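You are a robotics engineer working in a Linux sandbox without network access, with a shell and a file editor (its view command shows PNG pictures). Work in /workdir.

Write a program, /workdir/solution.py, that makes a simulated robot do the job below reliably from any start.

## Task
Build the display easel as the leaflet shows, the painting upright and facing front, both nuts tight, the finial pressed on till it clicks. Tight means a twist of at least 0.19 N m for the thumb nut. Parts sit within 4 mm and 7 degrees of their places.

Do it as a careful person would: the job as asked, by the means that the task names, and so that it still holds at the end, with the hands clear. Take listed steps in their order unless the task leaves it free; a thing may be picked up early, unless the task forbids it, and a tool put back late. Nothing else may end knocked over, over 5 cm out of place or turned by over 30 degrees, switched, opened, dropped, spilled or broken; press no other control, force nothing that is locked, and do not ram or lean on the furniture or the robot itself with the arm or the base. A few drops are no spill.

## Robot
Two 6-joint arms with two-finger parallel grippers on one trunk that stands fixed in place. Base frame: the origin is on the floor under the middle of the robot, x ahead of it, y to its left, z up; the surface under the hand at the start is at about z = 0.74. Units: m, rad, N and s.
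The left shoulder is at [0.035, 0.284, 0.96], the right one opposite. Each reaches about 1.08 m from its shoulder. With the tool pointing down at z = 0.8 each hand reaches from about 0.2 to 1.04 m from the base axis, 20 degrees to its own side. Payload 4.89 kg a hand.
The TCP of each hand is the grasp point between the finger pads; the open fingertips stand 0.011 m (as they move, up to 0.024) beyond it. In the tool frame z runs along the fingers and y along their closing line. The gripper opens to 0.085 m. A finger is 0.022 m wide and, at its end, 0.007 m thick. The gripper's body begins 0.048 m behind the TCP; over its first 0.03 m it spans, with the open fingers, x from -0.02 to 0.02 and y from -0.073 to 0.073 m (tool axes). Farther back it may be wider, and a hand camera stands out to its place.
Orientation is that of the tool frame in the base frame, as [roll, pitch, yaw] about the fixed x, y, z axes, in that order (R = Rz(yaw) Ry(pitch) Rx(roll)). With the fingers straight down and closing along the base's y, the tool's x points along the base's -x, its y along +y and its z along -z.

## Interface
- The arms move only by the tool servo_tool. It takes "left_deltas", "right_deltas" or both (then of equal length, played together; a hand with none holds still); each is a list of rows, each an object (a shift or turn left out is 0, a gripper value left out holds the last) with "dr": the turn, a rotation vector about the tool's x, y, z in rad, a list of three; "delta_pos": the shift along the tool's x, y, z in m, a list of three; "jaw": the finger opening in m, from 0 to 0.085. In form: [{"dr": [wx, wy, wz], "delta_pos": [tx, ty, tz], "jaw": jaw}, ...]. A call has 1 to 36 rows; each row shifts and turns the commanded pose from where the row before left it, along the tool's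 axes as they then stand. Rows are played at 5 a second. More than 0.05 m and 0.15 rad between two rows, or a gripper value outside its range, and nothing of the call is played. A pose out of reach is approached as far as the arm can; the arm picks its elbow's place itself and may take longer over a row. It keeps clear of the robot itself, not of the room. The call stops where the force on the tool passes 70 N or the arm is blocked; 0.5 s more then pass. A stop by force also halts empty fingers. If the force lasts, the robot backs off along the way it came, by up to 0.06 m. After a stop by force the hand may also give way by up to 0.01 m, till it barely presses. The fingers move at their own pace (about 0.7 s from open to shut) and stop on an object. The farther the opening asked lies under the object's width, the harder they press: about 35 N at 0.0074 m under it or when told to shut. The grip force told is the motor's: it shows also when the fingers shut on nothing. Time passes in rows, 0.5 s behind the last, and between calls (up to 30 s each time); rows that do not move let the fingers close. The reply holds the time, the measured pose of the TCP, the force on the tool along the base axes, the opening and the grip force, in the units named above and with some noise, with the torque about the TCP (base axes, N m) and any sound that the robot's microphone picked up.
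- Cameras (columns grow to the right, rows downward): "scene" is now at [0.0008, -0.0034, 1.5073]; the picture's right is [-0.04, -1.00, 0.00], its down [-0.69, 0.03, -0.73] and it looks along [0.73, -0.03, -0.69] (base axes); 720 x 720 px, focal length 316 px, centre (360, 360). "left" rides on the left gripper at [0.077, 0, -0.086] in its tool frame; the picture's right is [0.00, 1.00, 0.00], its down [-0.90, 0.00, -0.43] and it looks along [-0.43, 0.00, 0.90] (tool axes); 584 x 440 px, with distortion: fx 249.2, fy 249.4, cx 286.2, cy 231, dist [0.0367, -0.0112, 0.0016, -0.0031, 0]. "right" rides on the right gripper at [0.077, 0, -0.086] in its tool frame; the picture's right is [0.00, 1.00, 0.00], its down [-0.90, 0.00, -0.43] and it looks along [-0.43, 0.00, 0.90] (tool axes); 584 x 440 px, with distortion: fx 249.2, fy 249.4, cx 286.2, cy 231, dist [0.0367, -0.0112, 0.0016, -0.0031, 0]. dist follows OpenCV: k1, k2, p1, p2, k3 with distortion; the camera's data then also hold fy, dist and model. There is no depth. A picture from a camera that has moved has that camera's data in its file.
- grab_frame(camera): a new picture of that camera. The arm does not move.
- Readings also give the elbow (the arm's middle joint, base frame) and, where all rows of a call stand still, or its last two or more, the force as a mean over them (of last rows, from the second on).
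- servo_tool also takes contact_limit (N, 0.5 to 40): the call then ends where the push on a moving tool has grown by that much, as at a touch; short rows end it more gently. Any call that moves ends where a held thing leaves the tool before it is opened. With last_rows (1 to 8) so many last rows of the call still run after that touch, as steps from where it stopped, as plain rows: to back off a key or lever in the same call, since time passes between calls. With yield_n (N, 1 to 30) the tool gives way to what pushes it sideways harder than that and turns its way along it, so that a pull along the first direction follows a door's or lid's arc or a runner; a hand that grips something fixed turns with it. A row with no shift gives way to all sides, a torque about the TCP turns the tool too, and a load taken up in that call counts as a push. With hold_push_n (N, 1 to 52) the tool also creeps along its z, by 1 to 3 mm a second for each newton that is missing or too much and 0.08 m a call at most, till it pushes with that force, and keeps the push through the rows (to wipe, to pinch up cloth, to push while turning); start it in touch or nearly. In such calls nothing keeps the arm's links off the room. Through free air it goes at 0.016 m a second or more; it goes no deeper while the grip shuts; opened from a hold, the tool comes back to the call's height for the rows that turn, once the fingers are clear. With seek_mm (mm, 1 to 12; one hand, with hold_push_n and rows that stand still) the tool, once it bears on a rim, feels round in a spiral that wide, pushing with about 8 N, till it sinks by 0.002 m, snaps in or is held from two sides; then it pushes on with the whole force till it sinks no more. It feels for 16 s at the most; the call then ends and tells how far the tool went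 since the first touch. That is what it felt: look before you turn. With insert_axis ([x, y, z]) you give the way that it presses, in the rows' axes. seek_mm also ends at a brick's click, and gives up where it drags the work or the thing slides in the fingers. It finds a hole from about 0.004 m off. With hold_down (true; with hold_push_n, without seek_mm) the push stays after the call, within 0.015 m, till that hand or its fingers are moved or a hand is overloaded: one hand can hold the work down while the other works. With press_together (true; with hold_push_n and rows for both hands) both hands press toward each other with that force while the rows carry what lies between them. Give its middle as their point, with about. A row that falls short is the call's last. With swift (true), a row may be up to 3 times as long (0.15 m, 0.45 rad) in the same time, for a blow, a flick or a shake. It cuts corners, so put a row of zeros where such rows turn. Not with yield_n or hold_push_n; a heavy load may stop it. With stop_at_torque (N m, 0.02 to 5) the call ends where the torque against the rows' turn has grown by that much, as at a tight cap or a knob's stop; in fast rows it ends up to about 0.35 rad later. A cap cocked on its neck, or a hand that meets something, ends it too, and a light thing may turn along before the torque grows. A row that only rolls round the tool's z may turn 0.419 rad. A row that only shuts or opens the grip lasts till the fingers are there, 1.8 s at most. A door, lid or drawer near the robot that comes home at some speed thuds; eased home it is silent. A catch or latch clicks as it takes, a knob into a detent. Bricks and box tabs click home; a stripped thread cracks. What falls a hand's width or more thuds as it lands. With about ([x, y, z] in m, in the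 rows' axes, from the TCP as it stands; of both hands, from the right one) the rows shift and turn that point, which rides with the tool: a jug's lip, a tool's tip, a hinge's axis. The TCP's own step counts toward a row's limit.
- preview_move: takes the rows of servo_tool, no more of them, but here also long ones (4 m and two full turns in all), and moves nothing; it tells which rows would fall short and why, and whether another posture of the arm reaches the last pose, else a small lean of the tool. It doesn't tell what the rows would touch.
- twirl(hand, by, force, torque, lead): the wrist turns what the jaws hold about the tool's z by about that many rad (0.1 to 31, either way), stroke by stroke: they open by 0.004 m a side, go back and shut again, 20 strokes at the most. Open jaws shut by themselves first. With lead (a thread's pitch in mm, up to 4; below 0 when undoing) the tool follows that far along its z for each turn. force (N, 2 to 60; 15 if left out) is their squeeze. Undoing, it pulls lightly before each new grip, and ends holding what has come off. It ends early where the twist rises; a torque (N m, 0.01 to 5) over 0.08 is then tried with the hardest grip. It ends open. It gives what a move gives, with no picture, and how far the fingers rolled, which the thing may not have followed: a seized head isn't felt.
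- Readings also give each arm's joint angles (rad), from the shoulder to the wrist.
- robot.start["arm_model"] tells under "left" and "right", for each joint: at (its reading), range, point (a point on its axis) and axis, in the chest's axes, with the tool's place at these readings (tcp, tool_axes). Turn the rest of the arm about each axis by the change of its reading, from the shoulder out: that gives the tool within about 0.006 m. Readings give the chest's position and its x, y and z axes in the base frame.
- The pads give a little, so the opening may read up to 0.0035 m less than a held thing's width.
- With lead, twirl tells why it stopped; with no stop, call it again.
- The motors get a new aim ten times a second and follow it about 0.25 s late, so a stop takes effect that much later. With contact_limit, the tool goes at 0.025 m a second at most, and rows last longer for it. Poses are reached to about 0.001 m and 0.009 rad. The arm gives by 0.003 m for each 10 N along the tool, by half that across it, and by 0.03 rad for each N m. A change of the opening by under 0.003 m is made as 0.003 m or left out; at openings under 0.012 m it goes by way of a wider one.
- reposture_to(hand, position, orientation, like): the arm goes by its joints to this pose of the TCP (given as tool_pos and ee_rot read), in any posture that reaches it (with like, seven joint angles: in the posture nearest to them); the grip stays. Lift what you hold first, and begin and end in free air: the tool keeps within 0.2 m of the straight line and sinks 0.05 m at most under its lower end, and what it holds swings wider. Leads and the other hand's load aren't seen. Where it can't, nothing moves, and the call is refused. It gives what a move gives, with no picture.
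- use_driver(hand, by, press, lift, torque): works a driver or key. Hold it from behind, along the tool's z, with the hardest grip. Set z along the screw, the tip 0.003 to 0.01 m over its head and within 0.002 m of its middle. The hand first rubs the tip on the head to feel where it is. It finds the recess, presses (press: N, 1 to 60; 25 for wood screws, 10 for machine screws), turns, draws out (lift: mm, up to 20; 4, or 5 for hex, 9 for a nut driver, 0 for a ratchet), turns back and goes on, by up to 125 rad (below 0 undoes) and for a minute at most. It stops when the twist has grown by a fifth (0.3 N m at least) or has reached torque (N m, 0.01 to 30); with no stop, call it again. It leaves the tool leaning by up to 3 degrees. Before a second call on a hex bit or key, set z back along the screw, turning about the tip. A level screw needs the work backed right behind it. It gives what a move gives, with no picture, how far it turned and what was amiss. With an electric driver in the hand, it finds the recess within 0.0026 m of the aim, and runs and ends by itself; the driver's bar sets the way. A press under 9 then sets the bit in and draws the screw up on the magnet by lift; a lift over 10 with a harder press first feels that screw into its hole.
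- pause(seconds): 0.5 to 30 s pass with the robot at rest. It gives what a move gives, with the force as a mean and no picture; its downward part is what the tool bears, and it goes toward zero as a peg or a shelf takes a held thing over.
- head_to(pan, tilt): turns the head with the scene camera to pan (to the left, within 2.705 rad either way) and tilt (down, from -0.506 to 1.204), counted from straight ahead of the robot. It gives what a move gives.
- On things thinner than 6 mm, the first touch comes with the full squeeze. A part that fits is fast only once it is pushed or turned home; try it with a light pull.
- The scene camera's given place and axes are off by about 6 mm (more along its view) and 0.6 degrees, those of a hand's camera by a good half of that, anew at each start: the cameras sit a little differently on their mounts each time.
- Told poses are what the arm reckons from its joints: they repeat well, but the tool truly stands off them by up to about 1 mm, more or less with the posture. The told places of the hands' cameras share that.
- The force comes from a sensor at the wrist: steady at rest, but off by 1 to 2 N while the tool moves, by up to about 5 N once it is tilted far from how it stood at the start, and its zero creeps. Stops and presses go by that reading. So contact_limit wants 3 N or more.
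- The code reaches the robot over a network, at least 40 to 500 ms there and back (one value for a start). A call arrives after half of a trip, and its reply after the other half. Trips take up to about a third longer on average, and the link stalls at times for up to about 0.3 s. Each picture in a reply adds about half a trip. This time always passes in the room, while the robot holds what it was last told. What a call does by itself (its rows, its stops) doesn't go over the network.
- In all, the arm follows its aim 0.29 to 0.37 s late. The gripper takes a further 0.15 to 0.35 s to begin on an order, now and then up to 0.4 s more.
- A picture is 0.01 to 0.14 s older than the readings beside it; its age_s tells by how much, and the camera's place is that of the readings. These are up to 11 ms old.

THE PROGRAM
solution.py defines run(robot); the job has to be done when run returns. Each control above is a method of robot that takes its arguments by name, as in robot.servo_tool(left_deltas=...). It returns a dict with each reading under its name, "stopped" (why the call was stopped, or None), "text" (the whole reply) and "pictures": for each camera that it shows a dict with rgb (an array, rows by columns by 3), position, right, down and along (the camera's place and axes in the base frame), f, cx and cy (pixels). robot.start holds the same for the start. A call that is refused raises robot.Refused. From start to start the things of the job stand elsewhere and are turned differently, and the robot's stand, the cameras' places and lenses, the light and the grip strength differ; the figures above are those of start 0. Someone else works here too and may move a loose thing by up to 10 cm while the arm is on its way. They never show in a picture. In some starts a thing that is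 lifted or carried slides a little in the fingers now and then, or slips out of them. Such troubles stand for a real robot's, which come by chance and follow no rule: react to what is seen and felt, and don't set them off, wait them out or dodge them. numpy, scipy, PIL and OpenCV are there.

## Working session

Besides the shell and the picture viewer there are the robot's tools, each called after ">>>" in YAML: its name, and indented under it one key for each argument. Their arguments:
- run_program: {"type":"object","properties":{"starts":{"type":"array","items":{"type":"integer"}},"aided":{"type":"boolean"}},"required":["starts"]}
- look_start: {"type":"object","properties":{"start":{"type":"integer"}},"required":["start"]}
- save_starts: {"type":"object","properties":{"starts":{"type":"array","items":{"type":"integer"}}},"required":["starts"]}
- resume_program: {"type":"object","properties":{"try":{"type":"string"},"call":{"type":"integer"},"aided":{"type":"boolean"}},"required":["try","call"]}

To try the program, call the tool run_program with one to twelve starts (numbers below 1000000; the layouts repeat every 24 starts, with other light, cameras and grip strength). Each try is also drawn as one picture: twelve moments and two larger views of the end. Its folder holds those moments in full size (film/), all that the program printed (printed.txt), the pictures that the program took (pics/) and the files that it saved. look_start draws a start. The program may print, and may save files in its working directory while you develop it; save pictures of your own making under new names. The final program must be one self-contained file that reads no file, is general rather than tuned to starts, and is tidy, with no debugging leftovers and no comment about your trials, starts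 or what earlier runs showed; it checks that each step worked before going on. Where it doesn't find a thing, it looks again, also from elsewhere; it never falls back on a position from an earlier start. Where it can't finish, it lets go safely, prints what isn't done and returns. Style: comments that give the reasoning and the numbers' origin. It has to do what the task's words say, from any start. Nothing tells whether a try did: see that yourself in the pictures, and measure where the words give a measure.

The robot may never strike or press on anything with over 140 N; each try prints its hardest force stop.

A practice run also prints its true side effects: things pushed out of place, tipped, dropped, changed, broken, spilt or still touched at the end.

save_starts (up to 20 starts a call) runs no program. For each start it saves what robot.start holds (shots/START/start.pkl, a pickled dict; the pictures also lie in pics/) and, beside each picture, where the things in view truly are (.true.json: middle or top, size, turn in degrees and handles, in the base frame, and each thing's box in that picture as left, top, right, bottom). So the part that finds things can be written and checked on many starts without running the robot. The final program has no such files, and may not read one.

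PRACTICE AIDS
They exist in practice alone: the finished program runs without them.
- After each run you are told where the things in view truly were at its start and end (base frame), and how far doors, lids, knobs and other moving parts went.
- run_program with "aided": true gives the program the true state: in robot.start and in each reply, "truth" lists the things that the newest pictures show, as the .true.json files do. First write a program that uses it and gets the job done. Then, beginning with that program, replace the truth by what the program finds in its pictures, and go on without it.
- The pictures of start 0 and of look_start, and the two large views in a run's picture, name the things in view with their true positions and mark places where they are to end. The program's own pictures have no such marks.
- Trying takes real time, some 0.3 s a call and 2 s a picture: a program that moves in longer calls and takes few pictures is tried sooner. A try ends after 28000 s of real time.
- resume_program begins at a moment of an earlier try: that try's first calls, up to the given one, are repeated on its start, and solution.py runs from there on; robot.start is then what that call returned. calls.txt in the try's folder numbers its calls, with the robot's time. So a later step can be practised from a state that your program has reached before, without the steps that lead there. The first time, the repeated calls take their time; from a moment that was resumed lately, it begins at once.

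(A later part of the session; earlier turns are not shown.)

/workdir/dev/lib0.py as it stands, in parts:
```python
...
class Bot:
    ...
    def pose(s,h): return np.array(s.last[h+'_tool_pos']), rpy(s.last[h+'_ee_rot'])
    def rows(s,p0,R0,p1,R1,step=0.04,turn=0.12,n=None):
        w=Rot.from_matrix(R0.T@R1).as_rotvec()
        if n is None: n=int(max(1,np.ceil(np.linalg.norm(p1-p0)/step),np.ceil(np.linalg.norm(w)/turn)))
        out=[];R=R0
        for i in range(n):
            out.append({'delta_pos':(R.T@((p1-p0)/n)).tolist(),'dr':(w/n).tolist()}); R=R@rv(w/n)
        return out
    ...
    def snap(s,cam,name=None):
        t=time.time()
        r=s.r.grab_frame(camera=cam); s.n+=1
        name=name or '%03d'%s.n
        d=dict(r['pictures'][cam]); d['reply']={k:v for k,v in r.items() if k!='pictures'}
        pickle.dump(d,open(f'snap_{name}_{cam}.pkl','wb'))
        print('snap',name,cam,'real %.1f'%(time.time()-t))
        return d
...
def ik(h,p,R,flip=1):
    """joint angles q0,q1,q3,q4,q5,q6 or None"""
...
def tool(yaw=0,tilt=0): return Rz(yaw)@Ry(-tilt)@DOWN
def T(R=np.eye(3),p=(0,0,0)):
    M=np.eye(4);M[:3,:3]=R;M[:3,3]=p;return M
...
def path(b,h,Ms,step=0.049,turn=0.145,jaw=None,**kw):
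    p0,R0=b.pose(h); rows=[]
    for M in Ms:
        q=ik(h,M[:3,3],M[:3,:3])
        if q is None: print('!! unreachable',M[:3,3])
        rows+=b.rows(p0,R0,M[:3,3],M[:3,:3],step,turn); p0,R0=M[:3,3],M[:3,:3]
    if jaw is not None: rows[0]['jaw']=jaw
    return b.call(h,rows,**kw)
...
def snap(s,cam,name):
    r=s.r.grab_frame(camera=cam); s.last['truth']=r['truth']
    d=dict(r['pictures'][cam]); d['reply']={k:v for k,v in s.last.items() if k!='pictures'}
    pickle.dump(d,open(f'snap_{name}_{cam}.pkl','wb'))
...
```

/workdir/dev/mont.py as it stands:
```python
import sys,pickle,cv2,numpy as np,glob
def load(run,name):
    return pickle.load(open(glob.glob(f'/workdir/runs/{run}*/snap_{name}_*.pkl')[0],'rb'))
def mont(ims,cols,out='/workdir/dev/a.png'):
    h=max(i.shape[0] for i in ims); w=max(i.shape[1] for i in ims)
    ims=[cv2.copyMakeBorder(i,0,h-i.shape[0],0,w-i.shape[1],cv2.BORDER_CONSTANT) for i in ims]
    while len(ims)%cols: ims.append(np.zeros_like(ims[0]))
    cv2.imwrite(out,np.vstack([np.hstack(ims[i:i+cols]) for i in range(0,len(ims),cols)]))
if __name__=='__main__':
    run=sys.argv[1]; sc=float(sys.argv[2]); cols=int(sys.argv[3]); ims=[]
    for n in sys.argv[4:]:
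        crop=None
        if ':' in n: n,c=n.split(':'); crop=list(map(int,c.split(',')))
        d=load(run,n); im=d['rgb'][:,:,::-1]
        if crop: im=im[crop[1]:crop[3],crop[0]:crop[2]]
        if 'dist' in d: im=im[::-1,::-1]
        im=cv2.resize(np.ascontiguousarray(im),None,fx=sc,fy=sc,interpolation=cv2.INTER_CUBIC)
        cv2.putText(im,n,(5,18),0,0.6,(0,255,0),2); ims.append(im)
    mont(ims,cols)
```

>>> resume_program:
  try: "runs/009_start0"
  call: 23
  aided: true

```text
start 0: the program ran to its end; ended at 120 s after 65 calls; force stops 0; side effects: none; picture: runs/010_start0/film.png
truly, at the start (base frame, m): easel base middle [0.78, -0.03, 0.756], turned 13.0 degrees; easel upright middle [0.732, 0.135, 0.747], turned -86.0 degrees; easel upright middle [0.766, 0.222, 0.747], turned -71.0 degrees; easel mast middle [0.874, 0.306, 0.747], turned -91.0 degrees; ledge peg middle [0.97, -0.345, 0.751], turned -90.0 degrees; ledge peg middle [0.97, -0.393, 0.751], turned -90.0 degrees; easel ledge middle [0.713, -0.272, 0.751], turned -98.0 degrees; lighthouse painting middle [0.971, -0.204, 0.797], turned -83.0 degrees; canvas clamp middle [0.871, -0.219, 0.752], turned -85.0 degrees; easel top rail middle [0.794, -0.305, 0.746], turned -89.0 degrees; thumb nut middle [0.735, 0.353, 0.747], turned -45.0 degrees; thumb nut middle [0.831, 0.351, 0.747], turned -79.0 degrees; mast finial middle [1.026, 0.382, 0.754], turned -127.0 degrees
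truly, at the end (base frame, m): easel base middle [0.743, -0.02, 0.756], turned -91.0 degrees; easel upright middle [0.767, -0.105, 0.858], turned -90.0 degrees; easel upright middle [0.769, 0.065, 0.858], turned -91.0 degrees; easel mast middle [0.672, 0.057, 0.779], turned -138.0 degrees; ledge peg middle [0.742, 0.064, 0.798], turned -90.0 degrees; ledge peg middle [0.731, -0.106, 0.79], turned -93.0 degrees; easel ledge middle [0.713, -0.272, 0.751], turned -98.0 degrees; lighthouse painting middle [0.971, -0.204, 0.797], turned -83.0 degrees; canvas clamp middle [0.871, -0.219, 0.752], turned -85.0 degrees; easel top rail middle [0.794, -0.305, 0.746], turned -89.0 degrees; thumb nut middle [0.735, 0.353, 0.747], turned -45.0 degrees; mast finial middle [1.026, 0.382, 0.754], turned -127.0 degrees; peg rest middle [0.966, -0.369, 0.745], turned -90.0 degrees; canvas holder middle [0.971, -0.204, 0.752], turned -83.0 degrees
668, 0.055, 0.779], -137.0, 90)]
   TRUE easel upright [([0.766, -0.105, 0.858], -89.0, 0), ([0.765, 0.063, 0.892], -89.0, 0)]
l 75.4 [0.7441, 0.0647, 0.8903] F [3.6, 2.5, 4.1] w 0.0201 stopped in row 1 (left hand): the force on the tool changed by as much 
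   TRUE easel upright [([0.766, -0.105, 0.858], -89.0, 0), ([0.764, 0.065, 0.858], -89.0, 0)]
r 85.6 [0.936, -0.3451, 0.811] F [1.6, 1.4, 0.2] w 0.0296  
r 86.9 [0.9359, -0.3453, 0.7855] F [2.1, 1.6, 0.4] w 0.0296  
r 88.4 [0.9356, -0.345, 0.7708] F [1.6, 1.2, 0.5] w 0.0296  
r 90.0 [0.9355, -0.345, 0.7706] F [1.5, 1.4, 0.7] w 0.0156  
r 94.7 [0.6784, 0.0636, 0.8181] F [1.4, 1.3, 0.6] w 0.0156  
   TRUE ledge peg [([0.713, 0.064, 0.799], -89.0, 90), ([0.97, -0.393, 0.751], -90.0, 90)]
   TRUE easel upright [([0.766, -0.105, 0.858], -89.0, 0), ([0.764, 0.065, 0.858], -89.0, 0)]
   TRUE easel base [([0.74, -0.02, 0.756], -89.0, 0)]
r 97.4 [0.7072, 0.0629, 0.8187] F [2.2, 1.6, 0.1] w 0.0156 stopped in row 1 (right hand): the force on the tool changed by as muc 
   TRUE ledge peg [([0.741, 0.064, 0.8], -89.0, 91), ([0.97, -0.393, 0.751], -90.0, 90)]
   TRUE easel base [([0.743, -0.02, 0.756], -91.0, 0)]
travel [0.0005 0.0194 0.0001]
r 99.3 [0.7068, 0.0629, 0.8187] F [2.1, 1.0, 0.5] w 0.0303  
r 102.2 [0.6599, -0.2998, 0.9003] F [1.1, 0.6, -0.5] w 0.0303  
   TRUE ledge peg [([0.742, 0.064, 0.798], -90.0, 94), ([0.97, -0.393, 0.751], -90.0, 90)]
r 105.4 [0.936, -0.3926, 0.8094] F [1.4, 1.0, 0.4] w 0.0303  
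r 106.6 [0.9351, -0.3931, 0.786] F [1.0, 1.1, 0.4] w 0.0303  
r 108.1 [0.9364, -0.3929, 0.7706] F [1.7, 1.2, 0.7] w 0.0303  
r 109.5 [0.9364, -0.393, 0.7706] F [1.5, 1.3, 0.7] w 0.0156  
r 114.0 [0.6817, -0.1062, 0.8173] F [1.2, 1.3, 0.0] w 0.0156  
   TRUE ledge peg [([0.742, 0.064, 0.798], -90.0, 94), ([0.716, -0.106, 0.799], -89.0, 90)]
   TRUE easel upright [([0.767, -0.105, 0.858], -91.0, 0), ([0.769, 0.065, 0.858], -91.0, 0)]
   TRUE easel base [([0.743, -0.02, 0.756], -91.0, 0)]
r 116.1 [0.6938, -0.1068, 0.8176] F [2.3, 1.2, 0.2] w 0.0156 stopped in row 1 (right hand): the force on the tool changed by as muc 
   TRUE ledge peg [([0.742, 0.064, 0.798], -90.0, 94), ([0.728, -0.106, 0.8], -89.0, 91)]
   TRUE easel base [([0.743, -0.02, 0.756], -91.0, 0)]
travel [ 0.0001  0.0031 -0.001 ]
r 118.0 [0.6939, -0.1067, 0.8176] F [2.0, 0.8, 0.2] w 0.0303  
r 120.2 [0.6598, -0.3002, 0.8992] F [1.4, 0.9, -0.5] w 0.0303  
   TRUE ledge peg [([0.742, 0.064, 0.798], -90.0, 94), ([0.731, -0.106, 0.79], -93.0, 108)]
```

```bash
cd /workdir; ls runs; cut -c1-210 runs/010*/printed.txt | head -48; tail -1 runs/010*/calls.txt; python3 dev/mont.py 010 1.05 3 peg0b peg0c peg0d peg0e peg1f peg1g
```

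```text
002_start1
004_start0
005_start0
006_start0
007_start0
008_start20
009_start0
010_start0
l 47.7 [0.8381, 0.3166, 0.7709] F [0.4, -0.4, -1.0] w 0.034 stopped in row 1 (left hand): the force on the tool changed by as much 
   TRUE easel mast [([0.77, -0.021, 0.898], -89.0, 0)]
l 55.5 [0.7466, -0.0215, 0.9183] F [3.2, 3.3, 5.1] w 0.0201 stopped in row 1 (left hand): the force on the tool changed by as much 
   TRUE easel mast [([0.668, 0.055, 0.779], -137.0, 90)]
   TRUE easel upright [([0.766, -0.105, 0.858], -89.0, 0), ([0.765, 0.063, 0.892], -89.0, 0)]
l 75.4 [0.7441, 0.0647, 0.8903] F [3.6, 2.5, 4.1] w 0.0201 stopped in row 1 (left hand): the force on the tool changed by as much 
   TRUE easel upright [([0.766, -0.105, 0.858], -89.0, 0), ([0.764, 0.065, 0.858], -89.0, 0)]
r 85.6 [0.936, -0.3451, 0.811] F [1.6, 1.4, 0.2] w 0.0296  
r 86.9 [0.9359, -0.3453, 0.7855] F [2.1, 1.6, 0.4] w 0.0296  
r 88.4 [0.9356, -0.345, 0.7708] F [1.6, 1.2, 0.5] w 0.0296  
r 90.0 [0.9355, -0.345, 0.7706] F [1.5, 1.4, 0.7] w 0.0156  
r 94.7 [0.6784, 0.0636, 0.8181] F [1.4, 1.3, 0.6] w 0.0156  
   TRUE ledge peg [([0.713, 0.064, 0.799], -89.0, 90), ([0.97, -0.393, 0.751], -90.0, 90)]
   TRUE easel upright [([0.766, -0.105, 0.858], -89.0, 0), ([0.764, 0.065, 0.858], -89.0, 0)]
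   TRUE easel base [([0.74, -0.02, 0.756], -89.0, 0)]
r 97.4 [0.7072, 0.0629, 0.8187] F [2.2, 1.6, 0.1] w 0.0156 stopped in row 1 (right hand): the force on the tool changed by as muc 
   TRUE ledge peg [([0.741, 0.064, 0.8], -89.0, 91), ([0.97, -0.393, 0.751], -90.0, 90)]
   TRUE easel base [([0.743, -0.02, 0.756], -91.0, 0)]
travel [0.0005 0.0194 0.0001]
r 99.3 [0.7068, 0.0629, 0.8187] F [2.1, 1.0, 0.5] w 0.0303  
r 102.2 [0.6599, -0.2998, 0.9003] F [1.1, 0.6, -0.5] w 0.0303  
   TRUE ledge peg [([0.742, 0.064, 0.798], -90.0, 94), ([0.97, -0.393, 0.751], -90.0, 90)]
r 105.4 [0.936, -0.3926, 0.8094] F [1.4, 1.0, 0.4] w 0.0303  
r 106.6 [0.9351, -0.3931, 0.786] F [1.0, 1.1, 0.4] w 0.0303  
r 108.1 [0.9364, -0.3929, 0.7706] F [1.7, 1.2, 0.7] w 0.0303  
r 109.5 [0.9364, -0.393, 0.7706] F [1.5, 1.3, 0.7] w 0.0156  
r 114.0 [0.6817, -0.1062, 0.8173] F [1.2, 1.3, 0.0] w 0.0156  
   TRUE ledge peg [([0.742, 0.064, 0.798], -90.0, 94), ([0.716, -0.106, 0.799], -89.0, 90)]
   TRUE easel upright [([0.767, -0.105, 0.858], -91.0, 0), ([0.769, 0.065, 0.858], -91.0, 0)]
   TRUE easel base [([0.743, -0.02, 0.756], -91.0, 0)]
r 116.1 [0.6938, -0.1068, 0.8176] F [2.3, 1.2, 0.2] w 0.0156 stopped in row 1 (right hand): the force on the tool changed by as muc 
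   TRUE ledge peg [([0.742, 0.064, 0.798], -90.0, 94), ([0.728, -0.106, 0.8], -89.0, 91)]
   TRUE easel base [([0.743, -0.02, 0.756], -91.0, 0)]
travel [ 0.0001  0.0031 -0.001 ]
r 118.0 [0.6939, -0.1067, 0.8176] F [2.0, 0.8, 0.2] w 0.0303  
r 120.2 [0.6598, -0.3002, 0.8992] F [1.4, 0.9, -0.5] w 0.0303  
   TRUE ledge peg [([0.742, 0.064, 0.798], -90.0, 94), ([0.731, -0.106, 0.79], -93.0, 108)]
88 120.3 s grab_frame
```

View /workdir/dev/a.png

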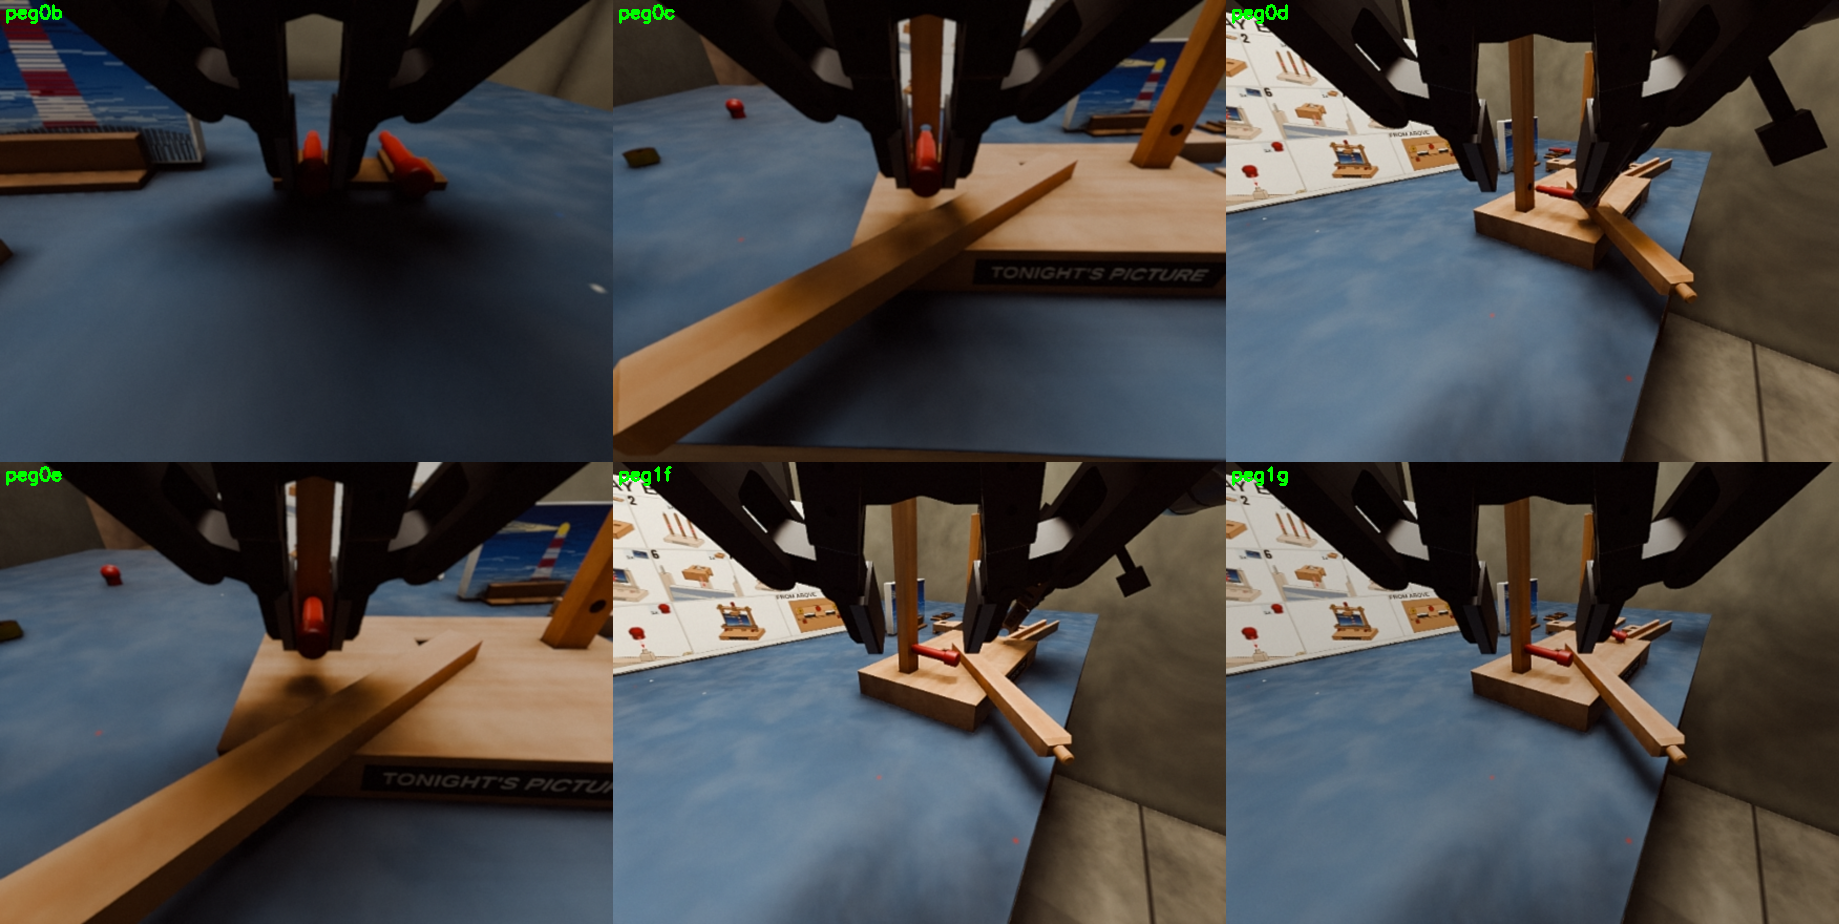

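```bash
cd /workdir; cat > solution.py <<'E'
import sys; sys.path.insert(0,'/workdir/dev')
from lib0 import *
def both(b,ML,MR,jaw=None):
    (p0,R0),(p1,R1)=b.pose('left'),b.pose('right')
    n=max(len(b.rows(p0,R0,ML[:3,3],ML[:3,:3],0.049,0.145)),len(b.rows(p1,R1,MR[:3,3],MR[:3,:3],0.049,0.145)))
    for h,M in(('left',ML),('right',MR)):
        if ik(h,M[:3,3],M[:3,:3]) is None: print('unreach',h,M[:3,3])
    b.last=b.r.servo_tool(left_deltas=b.rows(p0,R0,ML[:3,3],ML[:3,:3],n=n),right_deltas=b.rows(p1,R1,MR[:3,3],MR[:3,:3],n=n))
def run(robot):
    b=Bot(robot); L='left'; H='right'; b.loud=False; t=time.time()
    d=np.radians
    S=[((0,-8,[0.80,0.33,1.04]),(0,-8,[0.80,-0.40,1.04])),
       ((-80,0,[0.83,0.16,1.0]),(-35,5,[0.84,-0.30,0.99])),
       ((45,5,[0.80,0.26,0.96]),(80,0,[0.85,-0.20,0.99]))]
    for k,(l,r) in enumerate(S):
        both(b,T(tool(d(l[0]),d(l[1])),l[2]),T(tool(d(r[0]),d(r[1])),r[2]))
        b.snap(L,f's{k}L'); b.snap(H,f's{k}R')
    print(t%10000,time.time()%10000,[(t['name'],t['centre'],t['yaw'],t['size']) for t in b.last['truth'] if 'leaf' in t['name']])
E
```

```text
(no output)
```

>>> run_program:
  starts: [1,2,3,7,10,16]
  aided: true

```text
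start 1: the program ran to its end; ended at 11 s after 9 calls; force stops 0; side effects: none; picture: runs/011_start1/film.png
truly, at the start (base frame, m): easel base middle [0.837, 0.07, 0.756], turned -30.0 degrees; easel upright middle [0.897, 0.245, 0.747], turned -85.0 degrees; easel upright middle [0.937, 0.296, 0.747], turned -89.0 degrees; easel mast middle [0.863, 0.363, 0.747], turned -101.0 degrees; ledge peg middle [0.961, -0.307, 0.751], turned -122.0 degrees; ledge peg middle [0.936, -0.347, 0.751], turned -122.0 degrees; easel ledge middle [0.756, -0.286, 0.751], turned -89.0 degrees; lighthouse painting middle [1.027, -0.189, 0.797], turned -111.0 degrees; canvas clamp middle [1.03, 0.012, 0.752], turned -9.0 degrees; easel top rail middle [0.853, -0.355, 0.746], turned -84.0 degrees; thumb nut middle [0.73, 0.47, 0.747], turned 148.0 degrees; thumb nut middle [0.809, 0.436, 0.747], turned -60.0 degrees; mast finial middle [0.946, 0.447, 0.754], turned -55.0 degrees
truly, at the end (base frame, m): easel base middle [0.837, 0.07, 0.756], turned -30.0 degrees; easel upright middle [0.897, 0.245, 0.747], turned -85.0 degrees; easel upright middle [0.937, 0.296, 0.747], turned -89.0 degrees; easel mast middle [0.863, 0.363, 0.747], turned -101.0 degrees; ledge peg middle [0.961, -0.307, 0.751], turned -122.0 degrees; ledge peg middle [0.936, -0.347, 0.751], turned -122.0 degrees; easel ledge middle [0.756, -0.286, 0.751], turned -89.0 degrees; lighthouse painting middle [1.027, -0.189, 0.797], turned -111.0 degrees; canvas clamp middle [1.03, 0.012, 0.752], turned -9.0 degrees; easel top rail middle [0.853, -0.355, 0.746], turned -84.0 degrees; thumb nut middle [0.73, 0.47, 0.747], turned 148.0 degrees; thumb nut middle [0.809, 0.436, 0.747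], turned -60.0 degrees; mast finial middle [0.946, 0.447, 0.754], turned -55.0 degrees; peg rest middle [0.944, -0.325, 0.745], turned -122.0 degrees; canvas holder middle [1.027, -0.189, 0.752], turned -111.0 degrees
5268.776972770691 5285.919880628586 []

start 2: the program ran to its end; ended at 10 s after 9 calls; force stops 0; side effects: none; picture: runs/011_start2/film.png
truly, at the start (base frame, m): easel base middle [0.907, -0.096, 0.756], turned -25.0 degrees; easel upright middle [0.911, 0.086, 0.747], turned -79.0 degrees; easel upright middle [0.855, 0.149, 0.747], turned -89.0 degrees; easel mast middle [0.78, 0.206, 0.747], turned -91.0 degrees; ledge peg middle [0.969, -0.446, 0.751], turned -109.0 degrees; ledge peg middle [0.953, -0.492, 0.751], turned -109.0 degrees; easel ledge middle [0.732, -0.558, 0.751], turned 59.0 degrees; lighthouse painting middle [0.974, -0.331, 0.797], turned -64.0 degrees; canvas clamp middle [0.8, -0.3, 0.752], turned -59.0 degrees; easel top rail middle [0.718, -0.141, 0.746], turned 88.0 degrees; thumb nut middle [0.8, 0.258, 0.747], turned -85.0 degrees; thumb nut middle [0.807, 0.324, 0.747], turned -99.0 degrees; mast finial middle [0.897, 0.316, 0.754], turned 163.0 degrees; peg rest middle [0.956, -0.468, 0.745], turned -109.0 degrees; canvas holder middle [0.974, -0.331, 0.752], turned -64.0 degrees
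truly, at the end (base frame, m): easel base middle [0.907, -0.096, 0.756], turned -25.0 degrees; easel upright middle [0.911, 0.086, 0.747], turned -79.0 degrees; easel upright middle [0.855, 0.149, 0.747], turned -89.0 degrees; easel mast middle [0.78, 0.206, 0.747], turned -91.0 degrees; lighthouse painting middle [0.974, -0.331, 0.797], turned -64.0 degrees; canvas clamp middle [0.8, -0.3, 0.752], turned -59.0 degrees; easel top rail middle [0.718, -0.141, 0.746], turned 88.0 degrees; thumb nut middle [0.8, 0.258, 0.747], turned -85.0 degrees; thumb nut middle [0.807, 0.324, 0.747], turned -99.0 degrees; mast finial middle [0.897, 0.316, 0.754], turned 163.0 degrees; canvas holder middle [0.974, -0.331, 0.752], turned -64.0 degrees; display easel leaflet middle [1.2, -0.128, 0.873], turned -86.0 degrees
5226.282987356186 5242.261744022369 [('display easel leaflet', [1.2, -0.128, 0.873], -86.0, [0.42, 0.193, 0.265])]

start 3: the program ran to its end; ended at 12 s after 9 calls; force stops 0; side effects: none; picture: runs/011_start3/film.png
truly, at the start (base frame, m): easel base middle [0.888, -0.032, 0.756], turned -120.0 degrees; easel upright middle [0.886, 0.146, 0.747], turned -93.0 degrees; easel upright middle [0.913, 0.204, 0.747], turned -97.0 degrees; easel mast middle [0.919, 0.268, 0.747], turned -85.0 degrees; ledge peg middle [0.901, -0.306, 0.751], turned -80.0 degrees; ledge peg middle [0.91, -0.353, 0.751], turned -80.0 degrees; easel ledge middle [0.711, -0.317, 0.751], turned -86.0 degrees; lighthouse painting middle [1.003, -0.29, 0.797], turned -83.0 degrees; canvas clamp middle [0.881, -0.505, 0.752], turned 60.0 degrees; easel top rail middle [0.816, -0.302, 0.746], turned -81.0 degrees; thumb nut middle [0.8, 0.322, 0.747],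 turned 3.0 degrees; thumb nut middle [0.835, 0.369, 0.747], turned 122.0 degrees; mast finial middle [0.971, 0.395, 0.754], turned 70.0 degrees
truly, at the end (base frame, m): easel base middle [0.888, -0.032, 0.756], turned -120.0 degrees; easel upright middle [0.886, 0.146, 0.747], turned -93.0 degrees; easel upright middle [0.913, 0.204, 0.747], turned -97.0 degrees; easel mast middle [0.919, 0.268, 0.747], turned -85.0 degrees; ledge peg middle [0.901, -0.306, 0.751], turned -80.0 degrees; ledge peg middle [0.91, -0.353, 0.751], turned -80.0 degrees; easel ledge middle [0.711, -0.317, 0.751], turned -86.0 degrees; lighthouse painting middle [1.003, -0.29, 0.797], turned -83.0 degrees; easel top rail middle [0.816, -0.302, 0.746], turned -81.0 degrees; thumb nut middle [0.8, 0.322, 0.747], turned 3.0 degrees; thumb nut middle [0.835, 0.369, 0.747], turned 122.0 degrees; mast finial middle [0.971, 0.395, 0.754], turned 70.0 degrees; peg rest middle [0.901, -0.331, 0.745], turned -80.0 degrees; canvas holder middle [1.003, -0.29, 0.752], turned -83.0 degrees; display easel leaflet middle [1.223, -0.083, 0.873], turned -70.0 degrees
5266.755540370941 5283.845480918884 [('display easel leaflet', [1.223, -0.083, 0.873], -70.0, [0.42, 0.193, 0.265])]

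start 7: the program ran to its end; ended at 10 s after 9 calls; force stops 0; side effects: none; picture: runs/011_start7/film.png
truly, at the start (base frame, m): easel base middle [0.845, 0.078, 0.756], turned -3.0 degrees; easel upright middle [0.913, 0.237, 0.747], turned -99.0 degrees; easel upright middle [0.858, 0.299, 0.747], turned -94.0 degrees; easel mast middle [0.846, 0.359, 0.747], turned -83.0 degrees; ledge peg middle [0.916, -0.173, 0.751], turned -90.0 degrees; ledge peg middle [0.916, -0.221, 0.751], turned -90.0 degrees; easel ledge middle [0.746, -0.381, 0.751], turned 95.0 degrees; lighthouse painting middle [1.023, -0.122, 0.797], turned -83.0 degrees; canvas clamp middle [0.812, -0.162, 0.752], turned -12.0 degrees; easel top rail middle [0.839, -0.354, 0.746], turned 102.0 degrees; thumb nut middle [0.818, 0.417, 0.747], turned 57.0 degrees; thumb nut middle [0.869, 0.473, 0.747], turned -145.0 degrees; mast finial middle [1.033, 0.388, 0.754], turned -112.0 degrees
truly, at the end (base frame, m): easel base middle [0.845, 0.078, 0.756], turned -3.0 degrees; easel upright middle [0.913, 0.237, 0.747], turned -99.0 degrees; easel upright middle [0.858, 0.299, 0.747], turned -94.0 degrees; easel mast middle [0.846, 0.359, 0.747], turned -83.0 degrees; ledge peg middle [0.916, -0.173, 0.751], turned -90.0 degrees; ledge peg middle [0.916, -0.221, 0.751], turned -90.0 degrees; easel ledge middle [0.746, -0.381, 0.751], turned 95.0 degrees; lighthouse painting middle [1.023, -0.122, 0.797], turned -83.0 degrees; canvas clamp middle [0.812, -0.162, 0.752], turned -12.0 degrees; easel top rail middle [0.839, -0.354, 0.746], turned 102.0 degrees; thumb nut middle [0.818, 0.417, 0.747], turned 57.0 degrees; thumb nut middle [0.869, 0.473, 0.747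], turned -145.0 degrees; mast finial middle [1.033, 0.388, 0.754], turned -112.0 degrees; peg rest middle [0.911, -0.198, 0.745], turned -90.0 degrees; canvas holder middle [1.023, -0.122, 0.752], turned -83.0 degrees; display easel leaflet middle [1.219, -0.085, 0.873], turned -80.0 degrees
5223.731683731079 5239.365914583206 [('display easel leaflet', [1.219, -0.085, 0.873], -80.0, [0.42, 0.193, 0.265])]

start 10: the program ran to its end; ended at 11 s after 9 calls; force stops 0; side effects: none; picture: runs/011_start10/film.png
truly, at the start (base frame, m): easel base middle [0.84, -0.024, 0.756], turned -3.0 degrees; easel upright middle [0.886, 0.156, 0.747], turned -121.0 degrees; easel upright middle [0.783, 0.296, 0.747], turned -90.0 degrees; easel mast middle [0.867, 0.345, 0.747], turned -87.0 degrees; ledge peg middle [0.907, -0.293, 0.751], turned -94.0 degrees; ledge peg middle [0.903, -0.34, 0.751], turned -94.0 degrees; easel ledge middle [0.713, -0.322, 0.751], turned -94.0 degrees; lighthouse painting middle [1.038, -0.216, 0.797], turned -96.0 degrees; canvas clamp middle [0.666, -0.003, 0.752], turned -72.0 degrees; easel top rail middle [0.803, -0.235, 0.746], turned -94.0 degrees; thumb nut middle [0.676, 0.375, 0.747], turned -6.0 degrees; thumb nut middle [0.871, 0.413, 0.747], turned -112.0 degrees; mast finial middle [1.052, 0.423, 0.754], turned -75.0 degrees
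truly, at the end (base frame, m): easel base middle [0.84, -0.024, 0.756], turned -3.0 degrees; easel upright middle [0.886, 0.156, 0.747], turned -121.0 degrees; easel upright middle [0.783, 0.296, 0.747], turned -90.0 degrees; easel mast middle [0.867, 0.345, 0.747], turned -87.0 degrees; ledge peg middle [0.907, -0.293, 0.751], turned -94.0 degrees; ledge peg middle [0.903, -0.34, 0.751], turned -94.0 degrees; easel ledge middle [0.713, -0.322, 0.751], turned -94.0 degrees; lighthouse painting middle [1.038, -0.216, 0.797], turned -96.0 degrees; canvas clamp middle [0.666, -0.003, 0.752], turned -72.0 degrees; easel top rail middle [0.803, -0.235, 0.746], turned -94.0 degrees; thumb nut middle [0.676, 0.375, 0.747], turned -6.0 degrees; thumb nut middle [0.871, 0.413, 0.747], turned -112.0 degrees; mast finial middle [1.052, 0.423, 0.754], turned -75.0 degrees; peg rest middle [0.9, -0.317, 0.745], turned -94.0 degrees; canvas holder middle [1.038, -0.216, 0.752], turned -96.0 degrees; display easel leaflet middle [1.163, 0.119, 0.873], turned -97.0 degrees
5225.655964851379 5242.220022678375 [('display easel leaflet', [1.163, 0.119, 0.873], -97.0, [0.42, 0.193, 0.265])]

start 16: the program ran to its end; ended at 12 s after 9 calls; force stops 0; side effects: none; picture: runs/011_start16/film.png
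truly, at the start (base frame, m): easel base middle [0.881, 0.024, 0.756], turned 175.0 degrees; easel upright middle [0.734, 0.188, 0.747], turned -87.0 degrees; easel upright middle [0.847, 0.241, 0.747], turned -96.0 degrees; easel mast middle [0.757, 0.31, 0.747], turned -79.0 degrees; ledge peg middle [0.772, -0.267, 0.751], turned -97.0 degrees; ledge peg middle [0.766, -0.315, 0.751], turned -97.0 degrees; easel ledge middle [1.014, -0.448, 0.751], turned 173.0 degrees; lighthouse painting middle [0.985, -0.303, 0.797], turned -75.0 degrees; canvas clamp middle [0.644, -0.095, 0.752], turned -3.0 degrees; easel top rail middle [0.841, -0.144, 0.746], turned 16.0 degrees; thumb nut middle [0.651, 0.39, 0.747], turned -94.0 degrees; thumb nut middle [0.818, 0.392, 0.747], turned 101.0 degrees; mast finial middle [0.93, 0.367, 0.754], turned -67.0 degrees; peg rest middle [0.765, -0.291, 0.745], turned -97.0 degrees
truly, at the end (base frame, m): easel base middle [0.881, 0.024, 0.756], turned 175.0 degrees; easel upright middle [0.734, 0.188, 0.747], turned -87.0 degrees; easel upright middle [0.847, 0.241, 0.747], turned -96.0 degrees; easel mast middle [0.757, 0.31, 0.747], turned -79.0 degrees; ledge peg middle [0.772, -0.267, 0.751], turned -97.0 degrees; ledge peg middle [0.766, -0.315, 0.751], turned -97.0 degrees; easel ledge middle [1.014, -0.448, 0.751], turned 173.0 degrees; lighthouse painting middle [0.985, -0.303, 0.797], turned -75.0 degrees; canvas clamp middle [0.644, -0.095, 0.752], turned -3.0 degrees; easel top rail middle [0.841, -0.144, 0.746], turned 16.0 degrees; thumb nut middle [0.651, 0.39, 0.747], turned -94.0 degrees; thumb nut middle [0.818, 0.392, 0.747], turned 101.0 degrees; mast finial middle [0.93, 0.367, 0.754], turned -67.0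 degrees; peg rest middle [0.765, -0.291, 0.745], turned -97.0 degrees; canvas holder middle [0.985, -0.303, 0.752], turned -75.0 degrees
5226.181427240372 5244.295384883881 []
```

```bash
cd /workdir; ls runs; cat runs/01[1-6]*/printed.txt; cd dev; cat > t.py <<'E'
from ortho import *
ims=[]
for r in ['011','016']:
  for n in ['s0L','s1L','s2L','s0R','s1R','s2R']:
    ims.append(load(r,n)['rgb'][::-1,::-1,::-1])
mont(ims,3)
E
python3 t.py
```

```text
002_start1
004_start0
005_start0
006_start0
007_start0
008_start20
009_start0
010_start0
011_start1
011_start10
011_start16
011_start2
011_start3
011_start7
5268.776972770691 5285.919880628586 []
5225.655964851379 5242.220022678375 [('display easel leaflet', [1.163, 0.119, 0.873], -97.0, [0.42, 0.193, 0.265])]
5226.181427240372 5244.295384883881 []
5226.282987356186 5242.261744022369 [('display easel leaflet', [1.2, -0.128, 0.873], -86.0, [0.42, 0.193, 0.265])]
5266.755540370941 5283.845480918884 [('display easel leaflet', [1.223, -0.083, 0.873], -70.0, [0.42, 0.193, 0.265])]
5223.731683731079 5239.365914583206 [('display easel leaflet', [1.219, -0.085, 0.873], -80.0, [0.42, 0.193, 0.265])]Traceback (most recent call last):
  File "/workdir/dev/t.py", line 5, in <module>
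    ims.append(load(r,n)['rgb'][::-1,::-1,::-1])
               ~~~~^^^^^
  File "/workdir/dev/mont.py", line 3, in load
    return pickle.load(open(glob.glob(f'/workdir/runs/{run}*/snap_{name}_*.pkl')[0],'rb'))
                            ~~~~~~~~~~~~~~~~~~~~~~~~~~~~~~~~~~~~~~~~~~~~~~~~~~~~^^^
IndexError: list index out of range
```

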